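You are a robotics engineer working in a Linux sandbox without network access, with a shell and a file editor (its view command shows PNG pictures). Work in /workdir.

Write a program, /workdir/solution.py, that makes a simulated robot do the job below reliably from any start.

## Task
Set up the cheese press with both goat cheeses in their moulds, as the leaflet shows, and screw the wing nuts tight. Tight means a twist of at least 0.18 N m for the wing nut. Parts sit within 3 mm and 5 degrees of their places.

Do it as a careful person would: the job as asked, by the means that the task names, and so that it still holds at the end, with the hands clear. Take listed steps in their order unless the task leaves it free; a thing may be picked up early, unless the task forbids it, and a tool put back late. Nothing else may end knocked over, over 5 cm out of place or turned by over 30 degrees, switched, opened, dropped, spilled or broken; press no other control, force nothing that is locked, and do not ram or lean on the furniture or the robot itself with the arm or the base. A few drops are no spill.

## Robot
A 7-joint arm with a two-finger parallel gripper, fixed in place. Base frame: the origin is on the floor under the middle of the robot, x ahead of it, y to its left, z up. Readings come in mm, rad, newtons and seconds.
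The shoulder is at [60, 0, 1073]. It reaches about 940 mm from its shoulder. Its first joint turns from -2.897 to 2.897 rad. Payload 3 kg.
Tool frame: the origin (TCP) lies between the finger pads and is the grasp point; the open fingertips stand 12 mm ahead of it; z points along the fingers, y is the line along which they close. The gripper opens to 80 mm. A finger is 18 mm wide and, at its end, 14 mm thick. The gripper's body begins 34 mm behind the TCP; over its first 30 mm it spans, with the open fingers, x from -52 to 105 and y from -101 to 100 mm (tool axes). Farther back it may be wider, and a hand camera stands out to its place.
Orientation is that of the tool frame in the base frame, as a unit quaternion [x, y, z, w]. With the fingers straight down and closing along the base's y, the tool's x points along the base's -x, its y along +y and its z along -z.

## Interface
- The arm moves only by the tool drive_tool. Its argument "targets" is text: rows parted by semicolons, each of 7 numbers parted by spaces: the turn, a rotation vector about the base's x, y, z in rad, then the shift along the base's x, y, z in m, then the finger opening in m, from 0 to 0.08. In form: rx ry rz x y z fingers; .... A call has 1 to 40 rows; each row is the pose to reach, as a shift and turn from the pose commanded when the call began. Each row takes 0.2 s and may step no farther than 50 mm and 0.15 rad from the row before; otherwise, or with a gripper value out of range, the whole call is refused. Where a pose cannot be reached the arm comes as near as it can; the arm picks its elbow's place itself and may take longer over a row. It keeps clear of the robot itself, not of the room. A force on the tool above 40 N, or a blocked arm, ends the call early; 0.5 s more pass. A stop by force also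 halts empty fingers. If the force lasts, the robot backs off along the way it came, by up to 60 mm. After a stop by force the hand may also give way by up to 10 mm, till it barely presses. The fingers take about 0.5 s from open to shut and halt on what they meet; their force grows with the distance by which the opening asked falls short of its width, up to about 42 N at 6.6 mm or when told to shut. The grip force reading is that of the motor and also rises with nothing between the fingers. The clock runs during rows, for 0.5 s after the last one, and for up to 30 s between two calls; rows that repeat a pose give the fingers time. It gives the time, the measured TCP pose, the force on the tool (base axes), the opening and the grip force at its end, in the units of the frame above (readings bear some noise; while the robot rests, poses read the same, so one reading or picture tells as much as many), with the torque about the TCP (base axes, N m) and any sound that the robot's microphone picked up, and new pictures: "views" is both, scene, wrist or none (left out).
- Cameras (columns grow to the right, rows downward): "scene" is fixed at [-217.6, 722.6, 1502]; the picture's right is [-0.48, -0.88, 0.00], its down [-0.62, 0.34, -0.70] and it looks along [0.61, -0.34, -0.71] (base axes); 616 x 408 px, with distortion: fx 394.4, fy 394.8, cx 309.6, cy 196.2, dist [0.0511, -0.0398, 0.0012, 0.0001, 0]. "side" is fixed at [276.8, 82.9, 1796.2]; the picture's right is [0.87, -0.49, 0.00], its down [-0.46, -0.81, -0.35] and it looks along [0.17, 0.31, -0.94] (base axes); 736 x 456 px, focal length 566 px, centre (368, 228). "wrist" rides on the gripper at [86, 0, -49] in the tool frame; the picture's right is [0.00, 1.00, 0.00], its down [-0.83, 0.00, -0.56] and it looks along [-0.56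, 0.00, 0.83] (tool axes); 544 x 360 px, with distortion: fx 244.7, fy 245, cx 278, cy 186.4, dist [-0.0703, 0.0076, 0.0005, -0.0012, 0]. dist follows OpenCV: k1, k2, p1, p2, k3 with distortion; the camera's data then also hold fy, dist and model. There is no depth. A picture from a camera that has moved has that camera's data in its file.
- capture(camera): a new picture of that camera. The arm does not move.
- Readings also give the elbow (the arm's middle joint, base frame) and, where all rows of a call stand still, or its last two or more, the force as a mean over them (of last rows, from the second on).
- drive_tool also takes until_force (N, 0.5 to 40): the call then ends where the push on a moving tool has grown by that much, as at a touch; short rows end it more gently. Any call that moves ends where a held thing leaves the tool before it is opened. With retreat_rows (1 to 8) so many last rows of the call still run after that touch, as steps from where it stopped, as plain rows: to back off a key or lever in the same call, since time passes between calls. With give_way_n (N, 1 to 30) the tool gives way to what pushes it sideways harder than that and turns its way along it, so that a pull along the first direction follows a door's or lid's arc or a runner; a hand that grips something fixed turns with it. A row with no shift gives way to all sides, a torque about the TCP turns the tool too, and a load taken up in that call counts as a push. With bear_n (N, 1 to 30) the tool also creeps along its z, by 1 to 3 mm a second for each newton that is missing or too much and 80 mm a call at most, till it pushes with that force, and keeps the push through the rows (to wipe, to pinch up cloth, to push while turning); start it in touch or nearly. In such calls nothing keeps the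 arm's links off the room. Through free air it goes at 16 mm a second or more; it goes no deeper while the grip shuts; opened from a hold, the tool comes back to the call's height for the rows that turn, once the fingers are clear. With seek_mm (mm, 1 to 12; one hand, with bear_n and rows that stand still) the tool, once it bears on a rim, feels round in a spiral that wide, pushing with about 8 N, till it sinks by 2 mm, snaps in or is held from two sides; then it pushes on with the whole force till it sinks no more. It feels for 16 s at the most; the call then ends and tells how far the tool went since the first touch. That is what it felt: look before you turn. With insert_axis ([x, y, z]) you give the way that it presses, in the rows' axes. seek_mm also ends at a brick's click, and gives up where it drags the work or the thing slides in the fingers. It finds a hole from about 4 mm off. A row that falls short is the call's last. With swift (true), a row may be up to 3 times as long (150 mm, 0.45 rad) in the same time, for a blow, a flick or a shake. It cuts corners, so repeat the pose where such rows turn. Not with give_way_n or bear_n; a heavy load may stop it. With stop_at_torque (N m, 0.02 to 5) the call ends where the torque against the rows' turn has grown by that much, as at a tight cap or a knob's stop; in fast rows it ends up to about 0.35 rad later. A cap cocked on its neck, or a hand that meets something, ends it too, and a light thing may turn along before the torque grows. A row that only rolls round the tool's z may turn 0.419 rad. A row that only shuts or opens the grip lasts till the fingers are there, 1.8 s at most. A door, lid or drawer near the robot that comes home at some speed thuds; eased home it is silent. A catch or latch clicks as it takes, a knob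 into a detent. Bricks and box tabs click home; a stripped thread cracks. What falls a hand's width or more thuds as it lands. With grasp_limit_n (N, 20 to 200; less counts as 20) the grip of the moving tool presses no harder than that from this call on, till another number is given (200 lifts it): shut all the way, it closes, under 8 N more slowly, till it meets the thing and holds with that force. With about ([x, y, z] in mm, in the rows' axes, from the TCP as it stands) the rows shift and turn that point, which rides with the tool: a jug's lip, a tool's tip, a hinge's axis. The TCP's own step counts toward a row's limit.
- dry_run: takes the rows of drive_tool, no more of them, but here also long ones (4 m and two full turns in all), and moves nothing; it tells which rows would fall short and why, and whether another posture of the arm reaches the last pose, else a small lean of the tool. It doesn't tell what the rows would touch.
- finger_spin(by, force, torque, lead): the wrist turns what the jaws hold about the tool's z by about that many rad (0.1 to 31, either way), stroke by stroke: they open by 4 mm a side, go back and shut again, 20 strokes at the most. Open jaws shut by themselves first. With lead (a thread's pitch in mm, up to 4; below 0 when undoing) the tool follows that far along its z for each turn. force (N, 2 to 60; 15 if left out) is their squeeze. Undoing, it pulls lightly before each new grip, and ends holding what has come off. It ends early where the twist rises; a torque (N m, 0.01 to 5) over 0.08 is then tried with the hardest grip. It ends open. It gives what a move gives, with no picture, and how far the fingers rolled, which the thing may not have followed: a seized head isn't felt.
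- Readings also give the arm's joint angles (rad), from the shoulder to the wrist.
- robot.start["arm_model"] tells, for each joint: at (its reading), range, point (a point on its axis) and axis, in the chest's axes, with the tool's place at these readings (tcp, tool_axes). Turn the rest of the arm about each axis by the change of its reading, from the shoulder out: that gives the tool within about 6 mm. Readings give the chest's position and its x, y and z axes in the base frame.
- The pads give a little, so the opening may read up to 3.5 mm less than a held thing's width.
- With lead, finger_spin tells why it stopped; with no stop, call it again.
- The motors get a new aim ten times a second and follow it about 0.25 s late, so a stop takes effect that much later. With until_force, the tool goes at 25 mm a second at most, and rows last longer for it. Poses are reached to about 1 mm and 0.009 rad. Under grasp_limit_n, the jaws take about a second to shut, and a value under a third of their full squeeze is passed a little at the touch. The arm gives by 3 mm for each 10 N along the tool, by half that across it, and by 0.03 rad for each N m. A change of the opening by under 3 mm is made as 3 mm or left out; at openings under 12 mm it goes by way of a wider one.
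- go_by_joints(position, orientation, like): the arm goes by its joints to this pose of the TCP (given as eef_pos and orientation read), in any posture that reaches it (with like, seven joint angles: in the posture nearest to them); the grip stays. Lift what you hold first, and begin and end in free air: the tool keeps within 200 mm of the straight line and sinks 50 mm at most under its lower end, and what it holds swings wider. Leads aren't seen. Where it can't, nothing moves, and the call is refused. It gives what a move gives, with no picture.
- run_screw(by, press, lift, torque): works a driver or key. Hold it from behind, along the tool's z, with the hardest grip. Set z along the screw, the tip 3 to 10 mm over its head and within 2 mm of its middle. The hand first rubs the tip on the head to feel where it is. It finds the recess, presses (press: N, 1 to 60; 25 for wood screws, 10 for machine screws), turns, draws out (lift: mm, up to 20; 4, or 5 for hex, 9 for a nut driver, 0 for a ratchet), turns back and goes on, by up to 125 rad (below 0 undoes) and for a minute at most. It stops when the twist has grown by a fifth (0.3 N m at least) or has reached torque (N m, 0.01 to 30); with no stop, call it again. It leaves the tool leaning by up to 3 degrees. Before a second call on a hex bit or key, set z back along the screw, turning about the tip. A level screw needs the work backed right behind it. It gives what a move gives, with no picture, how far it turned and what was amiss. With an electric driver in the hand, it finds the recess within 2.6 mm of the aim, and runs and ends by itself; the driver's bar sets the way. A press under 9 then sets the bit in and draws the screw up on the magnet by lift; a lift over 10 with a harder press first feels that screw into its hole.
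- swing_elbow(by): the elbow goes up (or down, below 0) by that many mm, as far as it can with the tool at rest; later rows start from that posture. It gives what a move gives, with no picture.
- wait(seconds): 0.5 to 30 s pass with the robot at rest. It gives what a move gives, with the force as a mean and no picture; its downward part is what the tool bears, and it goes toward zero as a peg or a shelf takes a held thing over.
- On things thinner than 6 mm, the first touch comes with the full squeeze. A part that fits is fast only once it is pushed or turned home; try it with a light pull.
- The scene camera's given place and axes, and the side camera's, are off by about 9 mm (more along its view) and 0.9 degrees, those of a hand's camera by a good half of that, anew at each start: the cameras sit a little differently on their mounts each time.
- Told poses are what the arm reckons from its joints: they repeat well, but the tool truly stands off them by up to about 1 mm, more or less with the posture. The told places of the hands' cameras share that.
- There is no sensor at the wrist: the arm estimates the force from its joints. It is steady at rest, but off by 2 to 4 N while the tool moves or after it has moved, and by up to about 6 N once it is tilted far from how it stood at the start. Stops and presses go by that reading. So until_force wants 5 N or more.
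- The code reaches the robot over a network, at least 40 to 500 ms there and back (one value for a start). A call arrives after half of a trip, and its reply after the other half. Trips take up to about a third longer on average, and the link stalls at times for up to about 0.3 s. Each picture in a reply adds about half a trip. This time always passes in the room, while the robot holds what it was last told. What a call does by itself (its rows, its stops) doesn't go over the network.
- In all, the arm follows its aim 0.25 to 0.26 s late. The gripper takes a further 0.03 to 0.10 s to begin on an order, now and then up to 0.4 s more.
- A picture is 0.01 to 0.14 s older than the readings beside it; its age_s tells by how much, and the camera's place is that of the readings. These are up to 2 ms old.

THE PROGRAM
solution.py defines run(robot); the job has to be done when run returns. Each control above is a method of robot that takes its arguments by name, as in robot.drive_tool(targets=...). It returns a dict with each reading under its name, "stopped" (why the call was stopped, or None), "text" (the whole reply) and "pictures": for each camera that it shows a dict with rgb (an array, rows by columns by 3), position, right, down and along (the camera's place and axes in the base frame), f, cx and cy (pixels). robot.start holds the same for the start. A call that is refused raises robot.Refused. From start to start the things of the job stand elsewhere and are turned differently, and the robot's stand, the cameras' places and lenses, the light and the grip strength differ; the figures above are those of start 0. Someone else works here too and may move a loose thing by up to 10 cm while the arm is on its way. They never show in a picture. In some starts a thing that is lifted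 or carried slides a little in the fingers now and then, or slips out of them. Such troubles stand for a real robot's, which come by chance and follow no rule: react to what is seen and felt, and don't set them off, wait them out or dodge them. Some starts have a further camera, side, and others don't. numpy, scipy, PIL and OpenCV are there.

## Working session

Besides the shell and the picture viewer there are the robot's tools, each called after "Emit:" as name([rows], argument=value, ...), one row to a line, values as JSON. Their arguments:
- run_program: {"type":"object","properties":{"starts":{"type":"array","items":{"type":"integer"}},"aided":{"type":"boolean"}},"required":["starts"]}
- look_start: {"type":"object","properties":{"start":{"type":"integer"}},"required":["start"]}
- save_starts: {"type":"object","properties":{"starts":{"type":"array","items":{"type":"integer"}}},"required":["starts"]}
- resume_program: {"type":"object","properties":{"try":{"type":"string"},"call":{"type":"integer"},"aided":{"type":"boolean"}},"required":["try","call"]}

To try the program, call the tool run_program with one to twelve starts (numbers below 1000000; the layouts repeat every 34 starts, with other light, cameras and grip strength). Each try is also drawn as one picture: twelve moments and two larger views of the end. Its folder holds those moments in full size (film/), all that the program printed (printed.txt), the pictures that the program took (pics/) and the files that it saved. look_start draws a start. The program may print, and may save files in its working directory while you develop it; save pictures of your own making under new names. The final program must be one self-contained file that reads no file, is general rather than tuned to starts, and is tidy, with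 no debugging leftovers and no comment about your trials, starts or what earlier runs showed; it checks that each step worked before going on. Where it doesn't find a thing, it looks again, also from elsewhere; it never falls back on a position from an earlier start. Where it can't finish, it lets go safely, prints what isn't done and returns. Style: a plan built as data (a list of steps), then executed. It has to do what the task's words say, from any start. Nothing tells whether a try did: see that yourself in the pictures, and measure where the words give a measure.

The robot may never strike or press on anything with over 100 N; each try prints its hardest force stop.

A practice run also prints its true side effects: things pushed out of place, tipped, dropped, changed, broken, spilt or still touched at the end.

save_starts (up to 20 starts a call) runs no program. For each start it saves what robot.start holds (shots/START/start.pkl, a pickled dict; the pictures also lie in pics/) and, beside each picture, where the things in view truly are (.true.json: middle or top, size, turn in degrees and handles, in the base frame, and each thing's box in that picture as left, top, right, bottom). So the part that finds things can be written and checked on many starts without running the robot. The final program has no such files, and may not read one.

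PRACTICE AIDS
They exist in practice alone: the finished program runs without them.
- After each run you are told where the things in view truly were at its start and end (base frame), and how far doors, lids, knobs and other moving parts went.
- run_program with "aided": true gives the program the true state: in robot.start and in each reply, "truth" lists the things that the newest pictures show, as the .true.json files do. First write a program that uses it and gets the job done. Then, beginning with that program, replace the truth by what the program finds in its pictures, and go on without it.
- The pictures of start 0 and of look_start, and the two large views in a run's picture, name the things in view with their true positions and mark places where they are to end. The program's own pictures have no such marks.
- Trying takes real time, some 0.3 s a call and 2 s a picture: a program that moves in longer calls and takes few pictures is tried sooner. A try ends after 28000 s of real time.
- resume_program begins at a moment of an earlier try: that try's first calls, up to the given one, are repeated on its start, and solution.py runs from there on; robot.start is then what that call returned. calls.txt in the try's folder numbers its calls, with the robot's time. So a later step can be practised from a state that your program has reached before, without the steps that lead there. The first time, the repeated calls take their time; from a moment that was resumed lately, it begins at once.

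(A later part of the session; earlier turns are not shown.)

```bash
cd /workdir && awk '/STEP set a wing nut on the left/{p=1} p' runs/020_start6/log.txt | cut -c1-215 | head -90
```

```text
 527 STEP set a wing nut on the left rod call 102
 530 #103 drive 10 {'views': 'wrist'} t340 [734.5 248.3 850.9] F[-0.2 0.6 1.2] M0.16 w80.0 g0.0 q3 -0.22 q7 -2.23 
 536 #104 drive 24 {'views': 'wrist'} t345 [707.4 252.5 850.9] F[0.3 0.4 2.4] M0.06 w80.0 g0.0 q3 -0.57 q7 -0.29 
 537 INSPECT nut True q0.71 [722.3 258.4 750.8] d[-0.4 0.1 1.0] r[1.3 0.8 -0.3] tilt 133 roll -0 err[0.3 0.4 0.8] tilt 133.0/134
 541 CHOOSE nut rest w45 o65 c3.5 makeshift lean 15
 549 #105 drive 26 {'views': 'wrist'} t355 [721.8 261.2 794.3] F[-0.2 0.2 1.9] M0.01 w65.0 g0.0 q3 -0.16 q7 -2.33 
 549 REFIT nut q0.79 d[0.2 -0.2 0.4] r[-0.6 0.9 0.7] err[0.4 0.1 1.2] tilt 133.0/134
 552 #106 drive 6 {'until_force': 8} t358 [720.7 260.4 758.5] F[-0.5 -0.9 1.7] M-0.02 w65.0 g0.0 q3 -0.15 q7 -2.32 
 554 #107 drive 10 {'until_force': 6} t360 [721.5 260.9 755.6] F[-1.0 -0.8 0.7] M0.04 w65.0 g0.0 q3 -0.14 q7 -2.32 stopped in row 8: the force on the tool changed by as much as was asked; the commanded pose now lies
 555 #108 drive 2  t361 [720.1 261.0 756.2] F[-1.0 0.2 1.2] M-0.04 w65.0 g0.1 q3 -0.14 q7 -2.33 
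 556 #109 drive 2 {'grasp_limit_n': 200} t362 [720.1 261.0 756.3] F[-0.7 -0.1 0.8] M-0.03 w44.0 g32.0 q3 -0.14 q7 -2.33 
 559 #110 drive 5  t364 [720.7 261.1 775.8] F[-0.6 2.3 -1.5] M-0.11 w44.0 g31.7 q3 -0.14 q7 -2.32 
 572 #111 drive 37 {'views': 'wrist'} t372 [739.2 134.0 773.1] F[-0.6 -0.9 1.3] M0.06 w44.0 g32.2 q3 -0.73 q7 0.41 
 572 EXAM q0.91 d[0.4 -0.0 -0.6] r[0.5 0.4 -0.5]
 573 #112 drive 1  t373 [740.0 134.3 773.2] F[-0.2 -1.3 1.8] M0.05 w44.0 g31.3 q3 -0.73 q7 0.41 
 577 #113 drive 9 {'until_force': 8} t376 [741.4 133.2 763.9] F[-0.7 -1.1 1.9] M-0.10 w44.0 g31.9 q3 -0.71 q7 0.41 stopped in row 9: the force on the tool changed by as much as was asked; the commanded pose now lies
 577 LETGO gap 1.3 lean 16
 579 #114 drive 2  t377 [741.4 133.2 763.9] F[-0.3 -1.2 1.0] M-0.09 w55.2 g0.0 q3 -0.71 q7 0.41 
 581 #115 drive 5 {'views': 'wrist'} t379 [740.4 132.9 808.5] F[-1.3 0.5 1.1] M0.00 w55.2 g0.0 q3 -0.77 q7 0.42 
 584 #116 drive 8 {'views': 'wrist'} t381 [742.6 135.2 829.7] F[-1.2 -0.8 0.7] M0.07 w80.0 g0.1 q3 -0.66 q7 -0.00 
 589 #117 drive 16 {'views': 'wrist'} t386 [762.4 145.1 824.7] F[-1.6 1.0 1.3] M0.16 w80.0 g0.0 q3 -0.35 q7 -1.16 
 591 INSPECT nut True q0.85 [739.0 136.8 756.5] d[1.1 1.2 -3.3] r[-7.8 -8.8 -1.3] tilt 121 roll 1 err[1.0 0.8 0.5] tilt 121.3/123
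 595 CHOOSE nut final w46 o66 c3.4  lean 25
 601 #118 drive 13 {'views': 'wrist'} t392 [741.0 135.5 800.5] F[-0.9 0.8 0.3] M-0.06 w66.0 g0.0 q3 -0.08 q7 -2.40 
 601 REFIT nut q0.76 d[-0.2 -0.3 1.2] r[1.0 1.0 0.0] err[0.7 0.7 1.5] tilt 122.7/123
 603 #119 drive 6 {'until_force': 8} t395 [740.2 135.5 767.4] F[0.1 -0.1 1.2] M0.04 w66.0 g0.1 q3 -0.09 q7 -2.42 
 605 #120 drive 9 {'until_force': 6} t397 [740.6 134.9 763.1] F[-0.5 0.4 2.0] M0.10 w66.0 g0.0 q3 -0.09 q7 -2.42 stopped in row 8: the force on the tool changed by as much as was asked; the commanded pose now lies o
 606 #121 drive 2  t398 [740.7 135.0 763.1] F[-0.4 0.3 1.7] M0.09 w66.0 g0.0 q3 -0.09 q7 -2.42 
 609 #122 drive 2 {'grasp_limit_n': 200} t400 [740.6 135.4 763.5] F[0.0 0.2 0.4] M-0.01 w44.8 g32.1 q3 -0.09 q7 -2.42 
 611 #123 drive 5  t401 [740.3 135.2 783.6] F[-1.1 0.8 -1.0] M0.04 w44.8 g32.1 q3 -0.09 q7 -2.41 
 621 #124 drive 28 {'views': 'wrist'} t408 [509.4 399.7 883.9] F[-4.1 0.0 1.7] M-0.07 w44.8 g32.2 q3 -1.04 q7 -0.71 
 621 EXAM q0.90 d[-0.3 -0.9 -0.1] r[-0.8 0.2 0.0]
 621 REFIT base None d[0.0 0.0 0.0] r[0.0 0.0 0.0] err[1.2 0.9 0.9] tilt 0.0/0
 623 #125 drive 1  t409 [508.0 399.7 884.3] F[-4.7 0.7 0.6] M-0.14 w44.8 g32.3 q3 -1.04 q7 -0.70 
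 626 #126 drive 5 {'until_force': 8} t411 [508.7 399.3 873.7] F[-4.8 -0.6 1.5] M0.17 w44.8 g31.7 q3 -1.03 q7 -0.69 stopped in row 5: the force on the tool changed by as much as was asked; the commanded pose now lies
 628 #127 drive 3 {'views': 'wrist'} t412 [508.3 399.6 884.7] F[-4.2 -1.2 -1.1] M-0.01 w44.8 g32.0 q3 -1.04 q7 -0.70 
 628 EXAM q0.89 d[-0.0 0.0 -0.6] r[0.0 -2.7 -0.0]
 628 REFIT base None d[0.0 0.0 0.0] r[0.0 0.0 0.0] err[1.2 0.9 0.9] tilt 0.0/0
 629 #128 drive 1  t413 [507.7 399.1 885.1] F[-4.2 0.1 -0.4] M-0.18 w44.8 g31.6 q3 -1.04 q7 -0.69 
 633 #129 drive 5 {'until_force': 8} t415 [509.2 399.2 873.2] F[-3.6 0.1 1.4] M-0.08 w44.8 g32.1 q3 -1.02 q7 -0.68 stopped in row 5: the force on the tool changed by as much as was asked; the commanded pose now lies
 635 #130 drive 3 {'views': 'wrist'} t416 [507.5 399.6 884.6] F[-3.3 -1.0 -0.6] M-0.16 w44.8 g31.6 q3 -1.04 q7 -0.68 
 635 EXAM q0.88 d[0.0 -0.0 -0.5] r[-0.2 -2.6 -0.0]
 635 REFIT base None d[0.0 0.0 0.0] r[0.0 0.0 0.0] err[1.2 0.9 0.9] tilt 0.0/0
 635 SETBACK the nut can't be put down as it now sits in the fingers
 635 STEP free the hand call 130
 636 SETBACK the nut can't be put down as it is held
 639 #131 drive 29 {'until_force': 8} t418 [507.0 399.8 868.5] F[-3.5 0.3 1.7] M-0.17 w44.8 g32.1 q3 -1.01 q7 -0.67 stopped in row 5: the force on the tool changed by as much as was asked; the commanded pose now lie
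 641 #132 drive 2  t419 [507.8 400.2 868.4] F[-2.8 0.2 1.2] M-0.24 w53.6 g0.0 q3 -1.01 q7 -0.67 
 642 #133 drive 3  t420 [507.2 399.7 889.4] F[-4.7 -0.4 -1.3] M-0.22 w53.6 g0.0 q3 -1.04 q7 -0.68 
 642 STEP set a wing nut on the left rod call 133
 647 #134 drive 25 {'views': 'wrist'} t426 [801.3 303.7 828.3] F[-0.7 -1.3 1.4] M0.08 w79.6 g0.1 q3 -0.22 q7 -1.46 
 652 #135 drive 18 {'views': 'wrist'} t431 [797.7 297.6 830.7] F[-0.9 -0.8 1.0] M-0.12 w79.6 g0.1 q3 -0.02 q7 -3.14 
 654 INSPECT nut True q0.75 [802.8 297.0 758.6] d[0.8 -2.3 0.9] r[15.1 12.1 -0.1] tilt 90 roll 19 err[0.8 1.0 1.6] tilt 90.4/90
 656 CHOOSE nut final w45 o65 c4.8  lean 5
 664 #136 drive 27 {'views': 'wrist'} t441 [812.3 302.3 795.0] F[-0.5 -0.9 0.1] M-0.08 w64.8 g0.0 q3 -0.37 q7 -0.34 
 664 REFIT nut q0.87 d[-0.1 -0.3 -0.5] r[-0.9 -1.1 0.4] err[0.7 0.7 1.2] tilt 90.0/90
 666 #137 drive 5 {'until_force': 8} t443 [812.5 303.6 763.9] F[-0.2 -0.3 1.0] M0.06 w64.8 g0.1 q3 -0.37 q7 -0.33 
 669 #138 drive 9 {'until_force': 6} t445 [813.1 303.6 760.3] F[-1.0 0.0 2.7] M0.02 w64.8 g0.1 q3 -0.37 q7 -0.32 stopped in row 8: the force on the tool changed by as much as was asked; the commanded pose now lies o
 670 #139 drive 2  t446 [812.0 303.4 760.8] F[0.4 0.0 1.3] M0.05 w64.8 g0.1 q3 -0.36 q7 -0.33 
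 672 #140 drive 2 {'grasp_limit_n': 200} t448 [812.1 303.2 761.0] F[-0.2 0.5 0.8] M-0.03 w42.8 g31.7 q3 -0.36 q7 -0.33 
 674 #141 drive 5  t450 [811.9 303.5 780.6] F[-1.0 -0.5 0.9] M-0.08 w42.8 g31.7 q3 -0.37 q7 -0.34 
 687 #142 drive 40  t459 [618.0 362.4 971.5] F[-0.1 0.5 0.6] M-0.39 w42.8 g31.9 q3 -1.41 q7 -2.56 
 690 #143 drive 21 {'views': 'wrist'} t460 [598.7 369.1 972.3] F[-0.5 0.2 0.7] M-0.23 w42.8 g31.8 q3 -1.29 q7 -3.31 
 690 SHORT d[-88.2 26.8 -76.4] r[-93.1 -40.3 13.6]
 690 EXAM q0.87 d[0.4 -0.0 -1.2] r[-0.2 0.2 0.5]
 690 REFIT base q0.84 d[-0.8 -0.6 -0.3] r[0.0 0.0 -0.0] err[0.4 0.4 0.6] tilt 0.0/0
 692 #144 drive 14  t462 [590.3 370.5 973.6] F[-0.7 -0.1 -0.1] M-0.14 w42.8 g31.9 q3 -1.32 q7 -3.42 
 692 STEP free the hand call 145
 693 SETBACK the nut can't be put down as it is held
 695 #146 drive 40 {'until_force': 8} t464 [588.9 369.3 960.0] F[0.1 -0.3 0.8] M-0.18 w42.8 g32.1 q3 -1.33 q7 -3.32 
 695 STEP set a wing nut on the left rod call 147
 701 #148 drive 18 {'views': 'wrist'} t468 [526.1 379.2 937.3] F[1.4 -0.4 -0.2] M-0.01 w79.8 g0.1 q3 -0.24 q7 -2.99 
 706 #149 drive 15 {'views': 'wrist'} t472 [501.4 301.7 912.4] F[-0.4 0.1 1.3] M-0.05 w79.8 g0.0 q3 -0.40 q7 -1.89 
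 711 #150 drive 18 {'views': 'wrist'} t477 [450.5 374.2 927.5] F[-0.1 0.0 1.8] M-0.05 w79.8 g0.1 q3 -0.75 q7 0.21 
 722 REFOUND nut q0.46 [595.6 405.9 748.9] tilt 115 roll 5
 734 #151 drive 16 {'views': 'wrist'} t492 [616.4 425.0 814.3] F[-1.5 0.0 0.0] M0.12 w79.8 g0.1 q3 -0.39 q7 -0.84 
 740 #152 drive 18 {'views': 'wrist'} t496 [609.9 433.9 846.7] F[-2.8 -0.5 1.3] M0.15 w79.8 g0.1 q3 -0.67 q7 0.84 
 743 INSPECT nut False q0.46 [595.6 405.9 748.9] d[0.0 0.0 0.0] r[0.0 0.0 0.0] tilt 115 roll 5 err[-5.4 1.9 -9.1] tilt 115.2/55
 743 SETBACK what looked like the nut is not it
 743 STEP free the hand call 152
 745 #153 drive 2  t499 [609.9 433.9 846.8] F[-2.7 -0.4 1.1] M0.15 w79.8 g0.0 q3 -0.67 q7 0.84 
 746 #154 drive 5  t501 [609.6 434.0 890.7] F[-1.5 0.2 0.7] M0.12 w79.8 g0.0 q3 -0.68 q7 0.85 
 746 STEP set a wing nut on the left rod call 154
 751 #155 drive 14 {'views': 'wrist'} t504 [684.4 477.9 820.7] F[-0.1 -0.1 0.3] M0.07 w79.8 g0.2 q3 -0.49 q7 -0.18 
 758 #156 drive 27 {'views': 'wrist'} t511 [657.4 459.8 815.0] F[0.7 -0.1 1.4] M0.13 w79.8 g0.1 q3 -0.03 q7 -2.81 
 760 INSPECT nut False q0.31 [680.2 475.6 749.2] d[0.0 0.0 0.0] r[0.0 0.0 0.0] tilt 156 roll -18 err[79.2 71.6 -8.8] tilt 155.8/55
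 764 #157 drive 8 {'views': 'wrist'} t515 [692.0 456.8 934.3] F[-0.1 -0.5 1.0] M-0.12 w79.8 g0.1 q3 -0.05 q7 -2.87 
 768 #158 drive 15 {'views': 'wrist'} t519 [663.2 380.4 910.2] F[0.1 -0.3 1.2] M0.04 w79.8 g0.1 q3 -0.27 q7 -1.75 
 772 #159 drive 18 {'views': 'wrist'} t523 [617.0 456.4 924.2] F[-0.9 0.5 1.0] M-0.08 w79.8 g0.0 q3 -0.65 q7 0.12 
 772 SETBACK the nut is nowhere to be seen
```

```bash
cd /workdir && for s in 33 8 29; do echo == $s; grep -B5 -A2 'passed its limit' runs/020_start$s/log.txt | cut -c1-200; done; echo; awk '/STEP check/{p=1} p' runs/020_start9/log.txt | grep -E 'nut|SETB' | cut -c1-120
```

```text
== 33
 481 #92 drive 3 {'views': 'wrist'} t318 [351.7 789.3 813.9] F[-0.4 -0.6 1.7] M0.03 w46.1 g0.0 q3 -0.28 q7 1.37 
 481 REFIT bar q0.84 d[-0.0 -0.2 -0.3] r[-0.1 -0.1 0.1] err[1.8 -0.5 1.8] tilt 28.4/27
 483 #93 drive 7 {'until_force': 8} t321 [351.1 789.6 770.5] F[-1.8 -1.5 0.8] M-0.12 w46.1 g0.0 q3 -0.26 q7 1.40 
 486 #94 drive 10 {'until_force': 6} t323 [352.1 790.8 766.1] F[0.2 -1.4 2.8] M-0.04 w46.4 g1.3 q3 -0.25 q7 1.41 stopped in row 9: the force on the tool changed by as much as was asked; the commanded 
 488 #95 drive 2  t324 [350.8 788.5 767.3] F[-0.6 -1.7 3.2] M-0.14 w46.4 g0.4 q3 -0.25 q7 1.38 
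 489 #96 drive 2 {'grasp_limit_n': 200} t326 [350.4 788.4 766.3] F[-0.6 -2.4 1.7] M-0.03 w0.0 g19.5 q3 -0.25 q7 1.39 stopped in row 1: the force on the tool passed its limit at 40 N (the readings are 
 489 SETBACK the fingers closed to 0 mm on the bar, not to 32 mm
 489 STEP free the hand call 96
== 8
 755 INSPECT nut True q0.83 [708.5 194.4 757.1] d[0.5 -1.5 0.7] r[0.1 0.8 -0.9] tilt 89 roll -17 err[-0.5 0.4 0.1] tilt 89.4/90
 758 CHOOSE nut final w45 o65 c3.8  lean 0
 765 #156 drive 13 {'views': 'wrist'} t538 [703.5 198.8 792.5] F[-1.3 -0.5 -3.1] M0.04 w65.0 g0.0 q3 -0.02 q7 -2.09 
 765 REFIT nut q0.87 d[0.1 0.0 0.2] r[-0.3 -0.3 0.2] err[-0.4 0.4 0.2] tilt 89.8/90
 767 #157 drive 5 {'until_force': 8} t540 [703.3 199.7 761.9] F[0.6 -1.9 -1.8] M0.26 w65.0 g0.0 q3 -0.02 q7 -2.08 
 769 #158 drive 9 {'until_force': 6} t542 [703.0 200.3 761.1] F[-2.4 -1.7 -1.1] M-0.17 w65.0 g0.1 q3 -0.02 q7 -2.08 stopped in row 5: the force on the tool passed its limit at 40 N (the readings are f
 770 #159 drive 2  t543 [703.1 198.8 761.2] F[-0.8 -3.3 0.9] M-0.07 w65.0 g0.1 q3 -0.02 q7 -2.08 
 772 #160 drive 2 {'grasp_limit_n': 200} t545 [703.2 199.2 761.3] F[0.2 -1.8 -2.2] M0.17 w42.9 g40.4 q3 -0.03 q7 -2.08 
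== 29
 629 INSPECT nut True q0.81 [628.7 -322.2 757.2] d[-1.6 -1.9 0.8] r[-1.0 -0.5 1.8] tilt 91 roll -18 err[0.7 -0.2 0.2] tilt 91.1/90
 631 CHOOSE nut final w45 o65 c4.2  lean 0
 638 #125 drive 14 {'views': 'wrist'} t435 [624.3 -316.2 793.1] F[-2.1 0.6 0.6] M-0.14 w65.0 g0.0 q3 0.05 q7 0.52 
 638 REFIT nut q0.82 d[-0.1 -0.0 0.3] r[-0.0 -0.0 0.0] err[0.6 -0.2 0.6] tilt 91.1/90
 640 #126 drive 5 {'until_force': 8} t438 [624.3 -315.6 762.5] F[0.3 0.1 0.5] M-0.14 w65.0 g0.1 q3 0.06 q7 0.54 
 642 #127 drive 9 {'until_force': 6} t440 [624.7 -315.7 761.3] F[-0.9 -2.6 0.5] M0.00 w65.0 g0.0 q3 0.06 q7 0.54 stopped in row 5: the force on the tool passed its limit at 40 N (the readings are from
 643 #128 drive 2  t441 [624.8 -315.8 762.7] F[-1.8 -1.3 -0.4] M0.04 w65.0 g0.0 q3 0.06 q7 0.54 
 646 #129 drive 2 {'grasp_limit_n': 200} t443 [624.8 -315.7 762.5] F[-1.9 -1.3 -0.4] M0.03 w43.5 g28.2 q3 0.06 q7 0.54 

1364 SEATED nut 1 True q0.36 [-0.8 0.1 -8.4] tilt 0.8
1364 SETBACK the nut is not in its place
1377 SEATED nut 1 True q0.37 [0.1 -1.1 -8.2] tilt 3.9
1377 SETBACK the nut is not in its place
1391 SEATED nut 1 True q0.38 [-1.0 -0.4 -8.0] tilt 2.9
1391 SETBACK the nut is not in its place
1403 SEATED nut 1 True q0.38 [-0.3 -0.4 -8.2] tilt 3.2
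1403 SEATED nut -1 True q0.35 [-0.2 0.3 -8.2] tilt 1.5
1404 END [('base', [594.0, -94.0, 802.0], 0), (' pan', [595.0, -94.0, 764.0], 0), ('ould', [595.0, -51.0, 786.0], 0), ('
```

```bash
cd /workdir && awk '/STEP lay the bar/{p=1} p' runs/020_start33/log.txt | sed 's/the force on the tool changed.*/UF/' | cut -c1-150 | head -42; echo ======; awk '/STEP lay the bar/{p=1} p' runs/020_start11/log.txt | sed 's/the force on the tool changed.*/UF/' | grep -E -v "views|grasp" | cut -c1-150 | head -100
```

```text
 438 STEP lay the bar over the rods call 88
 444 #89 drive 17 {'views': 'wrist'} t292 [429.9 691.6 868.2] F[-0.5 -1.8 1.0] M0.17 w79.9 g0.1 q3 -0.15 q7 -1.57 
 448 #90 drive 18 {'views': 'wrist'} t297 [419.3 730.1 878.3] F[0.9 -1.5 2.3] M0.15 w79.9 g0.1 q3 0.18 q7 -3.03 
 450 INSPECT bar True q0.87 [425.8 742.7 760.2] d[0.4 -0.7 1.1] r[0.8 -0.5 -0.1] tilt 28 roll -3 err[1.8 -0.3 2.2] tilt 28.4/27
 461 CHOOSE bar rest w32 o46 c28.0 makeshift lean 25
 478 #91 drive 40  t317 [352.0 789.4 878.7] F[-0.3 -0.5 1.7] M-0.07 w46.1 g0.1 q3 -0.31 q7 1.38 
 481 #92 drive 3 {'views': 'wrist'} t318 [351.7 789.3 813.9] F[-0.4 -0.6 1.7] M0.03 w46.1 g0.0 q3 -0.28 q7 1.37 
 481 REFIT bar q0.84 d[-0.0 -0.2 -0.3] r[-0.1 -0.1 0.1] err[1.8 -0.5 1.8] tilt 28.4/27
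 483 #93 drive 7 {'until_force': 8} t321 [351.1 789.6 770.5] F[-1.8 -1.5 0.8] M-0.12 w46.1 g0.0 q3 -0.26 q7 1.40 
 486 #94 drive 10 {'until_force': 6} t323 [352.1 790.8 766.1] F[0.2 -1.4 2.8] M-0.04 w46.4 g1.3 q3 -0.25 q7 1.41 stopped in row 9: UF
 488 #95 drive 2  t324 [350.8 788.5 767.3] F[-0.6 -1.7 3.2] M-0.14 w46.4 g0.4 q3 -0.25 q7 1.38 
 489 #96 drive 2 {'grasp_limit_n': 200} t326 [350.4 788.4 766.3] F[-0.6 -2.4 1.7] M-0.03 w0.0 g19.5 q3 -0.25 q7 1.39 stopped in row 1: the force on th
 489 SETBACK the fingers closed to 0 mm on the bar, not to 32 mm
 489 STEP free the hand call 96
 490 #97 drive 2  t327 [350.4 788.4 766.2] F[-0.1 -2.1 0.0] M-0.05 w29.9 g0.0 q3 -0.25 q7 1.39 
 492 #98 drive 6  t329 [350.6 788.7 825.9] F[-0.4 -2.4 1.8] M-0.12 w29.9 g0.0 q3 -0.26 q7 1.37 
 492 STEP lay the bar over the rods call 98
 495 #99 drive 9 {'views': 'wrist'} t331 [381.6 713.9 869.9] F[0.9 -1.3 2.4] M0.08 w79.9 g0.1 q3 -0.46 q7 1.11 
 500 #100 drive 18 {'views': 'wrist'} t336 [423.4 714.4 877.1] F[-0.8 -0.5 -0.2] M0.08 w79.9 g0.1 q3 -0.15 q7 -0.40 
 502 INSPECT bar False q0.87 [425.8 742.5 759.8] d[0.0 0.0 0.0] r[0.0 0.0 0.0] tilt 28 roll -2 err[-19.2 -42.5 12.8] tilt 28.4/0
 506 #101 drive 8 {'views': 'wrist'} t340 [440.9 678.5 934.6] F[-0.2 -0.3 -0.1] M0.02 w79.9 g0.1 q3 -0.16 q7 -0.81 
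 511 #102 drive 17 {'views': 'wrist'} t344 [360.1 737.8 933.7] F[0.7 -0.2 0.6] M0.08 w79.9 g0.0 q3 -0.34 q7 1.02 
 518 #103 drive 37 {'views': 'wrist'} t352 [426.8 744.1 945.9] F[-2.0 -1.0 1.0] M0.02 w79.9 g0.0 q3 0.26 q7 -3.02 
 520 REFOUND bar q0.82 [446.8 785.0 748.6] tilt 1 roll 0
 525 #104 drive 11 {'views': 'wrist'} t357 [447.7 765.7 868.0] F[0.2 -1.2 1.1] M0.20 w79.9 g0.0 q3 0.20 q7 -2.72 
 529 #105 drive 13 {'views': 'wrist'} t361 [439.5 708.0 842.0] F[1.1 -1.0 1.2] M0.17 w79.9 g0.1 q3 0.05 q7 -1.89 
 530 INSPECT bar True q0.77 [446.3 784.3 749.2] d[-0.9 -1.6 0.7] r[-7.7 2.7 -0.1] tilt 7 roll 0 err[1.3 -0.7 2.2] tilt 7.2/0
 542 NOCHOICE bar
 556 #106 drive 14 {'views': 'wrist'} t376 [460.2 730.2 794.0] F[-1.0 -1.5 2.7] M-0.13 w0.0 g20.4 q3 0.20 q7 -2.73 
 556 REFIT bar q0.88 d[-0.4 0.1 -0.0] r[1.9 -0.7 0.1] err[0.8 -0.8 2.2] tilt 5.1/0
 558 #107 drive 6 {'until_force': 8} t378 [461.8 729.5 759.1] F[0.5 -2.6 0.7] M0.11 w0.0 g21.2 q3 0.20 q7 -2.73 
 562 #108 drive 14 {'until_force': 8} t382 [442.0 785.9 760.6] F[1.8 -2.6 3.7] M0.05 w0.0 g20.8 q3 0.23 q7 -2.77 
 563 #109 drive 1  t383 [442.2 782.0 759.8] F[-0.2 -1.0 -0.6] M0.04 w0.0 g20.3 q3 0.23 q7 -2.76 
 565 #110 drive 5  t384 [443.2 781.8 805.0] F[0.4 -2.5 1.4] M0.03 w0.0 g20.7 q3 0.22 q7 -2.72 
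 567 #111 drive 5 {'views': 'wrist'} t386 [414.1 775.2 855.7] F[0.4 0.8 1.5] M0.06 w79.6 g0.1 q3 0.13 q7 -2.58 
 575 #112 drive 37 {'views': 'wrist'} t395 [386.4 800.6 858.5] F[-1.0 -1.2 1.6] M-0.09 w79.6 g0.0 q3 -0.52 q7 1.26 
 576 INSPECT bar True q0.54 [432.3 820.5 753.3] d[2.2 -13.1 5.2] r[-26.5 10.3 -1.0] tilt 34 roll -0 err[-2.7 1.5 6.3] tilt 33.6/0
 585 NOCHOICE bar
 606 #113 drive 38 {'views': 'wrist'} t416 [354.5 799.8 802.7] F[-1.8 -2.2 0.4] M0.03 w0.0 g21.0 q3 -0.05 q7 -2.35 
 606 REFIT bar q0.74 d[0.5 -1.0 -0.8] r[-3.5 1.1 -0.1] err[-2.0 0.9 5.2] tilt 37.3/0
 608 #114 drive 6 {'until_force': 8} t418 [354.7 799.5 766.2] F[0.3 1.6 1.0] M0.00 w0.0 g20.8 q3 -0.07 q7 -2.33 
 611 #115 drive 14 {'until_force': 8} t422 [414.0 809.2 766.9] F[-0.7 -0.6 1.0] M-0.07 w0.0 g21.4 q3 0.17 q7 -2.59 
======
 476 STEP lay the bar over the rods call 102
 486 INSPECT bar True q0.82 [780.9 423.5 749.4] d[-0.3 -0.5 0.4] r[0.2 -0.4 -0.1] tilt 17 roll 0 err[0.9 -0.5 -1.6] tilt 17.3/18
 491 CHOOSE bar rest w33 o47 c12.7 makeshift lean 21
 501 REFIT bar q0.70 d[-0.2 0.3 0.2] r[-0.3 -0.3 -0.2] err[0.7 -0.2 -1.4] tilt 17.0/18
 503 #106 drive 5 {'until_force': 8} t343 [783.1 362.5 762.9] F[1.2 -0.9 0.5] M0.14 w46.8 g0.0 q3 0.14 q7 -1.36 
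 505 #107 drive 9 {'until_force': 6} t345 [783.1 362.3 761.9] F[1.2 -0.5 2.5] M0.16 w46.8 g0.3 q3 0.14 q7 -1.36 stopped in row 5: UF
 506 #108 drive 2  t346 [782.3 362.9 762.3] F[2.3 -1.9 1.0] M0.04 w46.8 g0.0 q3 0.14 q7 -1.35 
 510 #110 drive 5  t349 [782.9 362.6 782.8] F[1.0 -0.9 -0.2] M-0.18 w31.3 g35.9 q3 0.14 q7 -1.35 
 518 EXAM q0.75 d[-0.3 1.0 0.3] r[-0.7 -0.1 0.0]
 520 #112 drive 1  t355 [641.6 375.8 778.3] F[0.7 -2.8 1.0] M-0.21 w31.3 g36.4 q3 0.43 q7 -2.48 
 523 #113 drive 9 {'until_force': 8} t358 [642.0 376.0 769.9] F[0.5 -2.8 1.8] M0.01 w31.3 g36.3 q3 0.43 q7 -2.48 stopped in row 9: UF
 523 LETGO gap 4.3 lean 25
 525 #114 drive 2  t359 [641.2 376.8 771.2] F[3.8 -0.4 4.1] M0.02 w41.7 g0.0 q3 0.43 q7 -2.48 
 536 INSPECT bar True q0.88 [584.9 398.8 753.1] d[-0.6 -3.1 0.5] r[0.4 -0.2 0.1] tilt 0 roll -0 err[-0.1 -1.2 -1.9] tilt 0.4/0
 539 CHOOSE bar final w30 o44 c3.7  lean 0
 547 REFIT bar q0.93 d[-0.4 0.5 -0.1] r[0.1 -0.2 -0.1] err[-0.5 -0.7 -2.0] tilt 0.7/0
 549 #119 drive 5 {'until_force': 8} t379 [570.2 405.1 760.8] F[-1.4 -1.8 1.9] M0.10 w44.0 g0.0 q3 -0.35 q7 0.80 
 554 #121 drive 5  t382 [570.1 404.9 780.4] F[0.3 -3.4 -2.2] M0.12 w29.6 g36.0 q3 -0.36 q7 0.81 
 560 SETBACK the hand was stopped on its way (stopped in row 11: the held thing left the tool; the commanded pose is now the measured one)
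 560 STEP free the hand call 122
 561 #123 drive 2  t386 [572.8 318.1 910.2] F[2.4 -0.6 -0.2] M0.14 w29.9 g0.1 q3 -0.41 q7 0.28 
 562 #124 drive 2  t387 [572.8 318.2 911.2] F[1.7 -2.2 -0.2] M0.07 w29.9 g0.0 q3 -0.41 q7 0.28 
 562 STEP lay the bar over the rods call 124
 579 REFOUND bar q0.81 [583.5 351.2 753.1] tilt 0 roll -0
 590 INSPECT bar True q0.85 [583.3 351.1 752.9] d[-0.2 0.1 -0.2] r[1.1 -0.3 -0.1] tilt 1 roll 0 err[0.3 -0.9 -2.1] tilt 1.4/0
 595 CHOOSE bar final w30 o44 c3.7  lean 1
 601 REFIT bar q0.81 d[-0.2 0.7 -0.6] r[0.0 -0.0 0.0] err[0.1 -0.2 -2.6] tilt 1.4/0
 603 #131 drive 5 {'until_force': 8} t416 [568.1 352.2 762.7] F[0.5 -3.6 2.2] M0.10 w43.7 g0.0 q3 -0.27 q7 0.40 
 605 #132 drive 10 {'until_force': 6} t418 [568.4 352.9 761.1] F[0.5 -2.2 4.0] M0.06 w43.7 g0.1 q3 -0.27 q7 0.40 stopped in row 4: UF
 606 #133 drive 2  t419 [568.5 353.0 762.1] F[0.3 -2.6 1.6] M0.09 w43.7 g0.3 q3 -0.27 q7 0.40 
 610 #135 drive 5  t422 [567.9 352.3 781.8] F[0.3 -4.2 -2.2] M0.08 w29.4 g35.9 q3 -0.28 q7 0.41 
 622 EXAM q0.86 d[0.1 0.2 -0.7] r[0.0 0.3 -0.4]
 622 REFIT base q0.86 d[-0.2 0.2 -0.6] r[0.0 -0.0 -0.0] err[-0.3 -0.1 -2.0] tilt 0.1/0
 624 #137 drive 1  t429 [582.8 55.6 860.2] F[0.1 -2.3 0.2] M0.21 w29.6 g36.5 q3 -0.31 q7 -1.67 
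 629 #138 drive 9 {'until_force': 8} t431 [582.1 55.9 852.6] F[2.2 -4.9 0.5] M0.26 w29.4 g35.7 q3 -0.30 q7 -1.66 stopped in row 5: UF
 629 LETGO gap 1.1 lean 0
 631 #139 drive 2  t432 [581.9 57.7 852.2] F[1.7 -2.6 0.5] M0.13 w40.5 g0.1 q3 -0.30 q7 -1.68 
 633 REFIT bar q0.92 d[0.2 -0.8 -0.6] r[0.0 -0.2 -0.2] err[0.0 -1.8 -2.1] tilt 0.1/0
 633 SEATED bar 0 True q0.86 [0.8 0.2 -0.6] tilt 0.1
 633 STEP set a wing nut on the left rod call 140
 642 INSPECT nut True q0.81 [740.7 -105.4 754.8] d[-2.2 -2.7 -0.7] r[16.5 -8.4 1.3] tilt 91 roll 17 err[0.7 -1.4 -2.2] tilt 91.3/90
 644 CHOOSE nut final w45 o65 c5.3  lean 5
 654 REFIT nut q0.82 d[0.0 0.4 -0.5] r[-1.0 -0.8 -0.6] err[0.7 -1.2 -2.4] tilt 90.1/90
 656 #144 drive 5 {'until_force': 8} t454 [740.9 -105.0 760.6] F[0.4 -3.6 0.5] M0.01 w64.9 g0.0 q3 -0.53 q7 0.10 
 658 #145 drive 9 {'until_force': 6} t455 [741.6 -104.2 760.8] F[0.7 -2.0 0.7] M-0.11 w64.9 g0.1 q3 -0.55 q7 0.09 stopped in row 4: UF
 659 #146 drive 2  t456 [740.0 -105.6 760.9] F[2.0 -2.1 -0.1] M-0.13 w64.9 g0.0 q3 -0.55 q7 0.09 
 663 #148 drive 5  t459 [740.3 -105.7 781.3] F[1.1 -0.9 -1.2] M-0.08 w43.0 g35.7 q3 -0.56 q7 0.10 
 676 #149 drive 40  t469 [632.3 68.0 932.1] F[0.1 1.7 -0.9] M0.12 w43.0 g35.7 q3 -1.31 q7 -2.48 
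 678 SHORT d[-57.8 94.5 -50.9] r[-122.9 11.2 41.7]
 679 EXAM q0.86 d[0.7 -0.7 -0.8] r[-0.6 0.3 0.3]
 679 REFIT base q0.69 d[1.7 0.1 0.1] r[-0.0 0.0 -0.1] err[1.4 0.0 -1.9] tilt 0.1/0
 680 #151 drive 18  t471 [622.3 81.6 933.6] F[0.1 0.0 0.2] M0.30 w43.0 g35.4 q3 -1.20 q7 -3.15 
 681 STEP free the hand call 152
 681 SETBACK the nut can't be put down as it is held
 682 #153 drive 38 {'until_force': 8} t473 [621.9 81.9 929.6] F[0.0 1.7 1.8] M0.24 w43.0 g36.0 q3 -1.19 q7 -3.15 
 684 #154 drive 2  t474 [621.5 81.8 929.5] F[0.2 1.2 0.8] M0.15 w52.0 g0.0 q3 -1.19 q7 -3.15 
 685 #155 drive 2  t475 [621.3 81.6 930.5] F[-1.5 1.0 -1.2] M0.15 w52.0 g0.1 q3 -1.19 q7 -3.15 
 685 STEP set a wing nut on the left rod call 155
 699 INSPECT nut True q0.80 [739.8 -248.6 755.4] d[-2.4 0.3 -1.7] r[2.7 -20.6 0.3] tilt 89 roll -17 err[0.8 -1.6 -1.6] tilt 89.3/90
 703 CHOOSE nut final w45 o65 c3.8  lean 0
 713 REFIT nut q0.86 d[-0.6 0.1 -0.1] r[-1.2 0.5 -0.9] err[0.5 -1.5 -2.0] tilt 90.5/90
 716 #159 drive 5 {'until_force': 8} t501 [740.0 -239.9 760.5] F[0.4 -1.4 2.0] M0.00 w64.9 g0.1 q3 -0.73 q7 0.84 
 718 #160 drive 10 {'until_force': 6} t502 [739.9 -241.0 760.4] F[-0.4 -2.0 2.4] M-0.01 w64.9 g0.2 q3 -0.74 q7 0.85 stopped in row 3: UF
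 719 #161 drive 2  t503 [738.7 -239.3 761.5] F[1.2 -0.2 -0.6] M0.01 w64.9 g0.1 q3 -0.73 q7 0.84 
 719 SETBACK the fingers met something on their way down to the nut
 719 STEP free the hand call 161
 720 #162 drive 2  t504 [738.7 -239.3 761.5] F[1.2 0.0 -0.5] M0.01 w74.0 g0.0 q3 -0.73 q7 0.84 
 721 #163 drive 6  t506 [738.5 -239.6 821.0] F[1.7 -0.7 0.7] M0.01 w74.0 g0.1 q3 -0.78 q7 0.85 
 721 STEP set a wing nut on the left rod call 163
 737 REFOUND nut q0.70 [725.4 0.5 747.2] tilt 90 roll -19
 749 INSPECT nut True q0.77 [726.0 1.3 746.0] d[0.4 0.7 -1.2] r[-0.8 2.3 -0.6] tilt 90 roll -17 err[0.0 -0.7 -3.0] tilt 89.9/90
 751 CHOOSE nut rest w13 o33 c1.9 makeshift lean 15
 760 REFIT nut q0.84 d[-0.1 0.1 -0.1] r[0.0 -0.5 -0.2] err[-0.0 -0.6 -3.1] tilt 90.0/90
 761 #170 drive 5 {'until_force': 8} t540 [724.9 -3.9 756.9] F[1.9 -3.7 1.9] M-0.02 w33.3 g0.0 q3 -0.58 q7 -0.53 
 768 #172 drive 5  t543 [724.2 -4.3 777.0] F[2.1 -1.8 -0.7] M0.09 w12.8 g35.8 q3 -0.61 q7 -0.54 
 778 EXAM q0.90 d[0.7 0.1 -0.3] r[-2.3 -2.2 -0.3]
 781 #174 drive 1  t547 [691.3 -166.0 776.6] F[1.9 -3.7 -2.3] M-0.01 w12.8 g36.3 q3 -0.67 q7 -0.72 
 786 #175 drive 9 {'until_force': 8} t549 [690.8 -166.5 768.2] F[1.9 -2.9 2.1] M-0.03 w12.8 g36.2 q3 -0.66 q7 -0.72 stopped in row 6: UF
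 786 LETGO gap 0.3 lean 17
 788 #176 drive 2  t550 [690.8 -166.5 768.2] F[1.7 -2.8 2.2] M-0.03 w23.6 g0.0 q3 -0.66 q7 -0.72 
 798 INSPECT nut True q0.80 [690.8 -161.8 755.8] d[0.4 -0.3 1.2] r[-0.7 -0.7 -0.8] tilt 91 roll -18 err[0.8 -0.8 -1.2] tilt 90.9/90
 800 CHOOSE nut final w45 o65 c4.1  lean 0
 805 REFIT nut q0.84 d[-0.1 -0.0 -0.3] r[-0.6 0.4 -0.4] err[0.8 -0.8 -1.6] tilt 91.3/90
 808 #181 drive 5 {'until_force': 8} t567 [688.1 -154.0 760.5] F[1.8 -2.4 4.3] M-0.08 w64.9 g0.3 q3 -0.77 q7 0.55 
 811 #182 drive 10 {'until_force': 6} t568 [688.1 -153.6 760.5] F[2.5 -0.3 2.2] M0.01 w64.9 g0.0 q3 -0.77 q7 0.55 stopped in row 4: UF
 812 #183 drive 2  t569 [688.3 -153.9 761.0] F[1.4 -2.7 1.4] M-0.09 w64.9 g0.1 q3 -0.78 q7 0.56 
 817 #185 drive 5  t573 [688.4 -153.8 781.1] F[3.7 -0.3 -2.4] M-0.12 w43.0 g35.8 q3 -0.80 q7 0.57 
 823 SETBACK the hand was stopped on its way (stopped in row 12: the held thing left the tool; the commanded pose is now the measured one)
 823 STEP free the hand call 186
 824 #187 drive 2  t578 [671.5 -106.2 939.1] F[2.9 -2.0 -2.3] M-0.23 w29.9 g0.2 q3 -1.08 q7 0.39 
 825 #188 drive 2  t579 [671.5 -106.1 940.1] F[2.1 -2.6 -1.9] M-0.21 w29.9 g0.2 q3 -1.08 q7 0.39 
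 825 STEP set a wing nut on the left rod call 188
 835 INSPECT nut True q0.79 [738.6 -248.2 754.6] d[-0.8 0.3 -0.8] r[1.9 -0.1 -0.0] tilt 89 roll -17 err[-0.4 -1.2 -2.4] tilt 88.6/90
 837 CHOOSE nut final w45 o65 c4.0  lean 0
 846 REFIT nut q0.87 d[0.1 -0.1 0.5] r[-1.8 -0.2 -0.1] err[-0.2 -1.3 -2.2] tilt 90.3/90
 848 #192 drive 5 {'until_force': 8} t601 [738.2 -239.5 760.7] F[1.4 -0.8 2.6] M0.01 w64.9 g0.0 q3 -0.80 q7 0.82 
 851 #193 drive 10 {'until_force': 6} t602 [738.2 -239.6 760.7] F[0.6 -1.2 1.1] M0.03 w64.9 g0.0 q3 -0.79 q7 0.82 stopped in row 4: UF
 853 #194 drive 2  t604 [738.2 -239.6 760.7] F[0.5 -1.3 0.8] M0.03 w64.9 g0.1 q3 -0.79 q7 0.82 
 858 #196 drive 5  t606 [738.5 -239.8 781.6] F[0.9 -1.6 -2.7] M0.05 w43.2 g35.9 q3 -0.81 q7 0.82 
 871 #197 drive 40  t616 [573.0 179.1 914.0] F[2.8 1.0 0.7] M-0.12 w43.2 g36.1 q3 -1.07 q7 -0.90 
```

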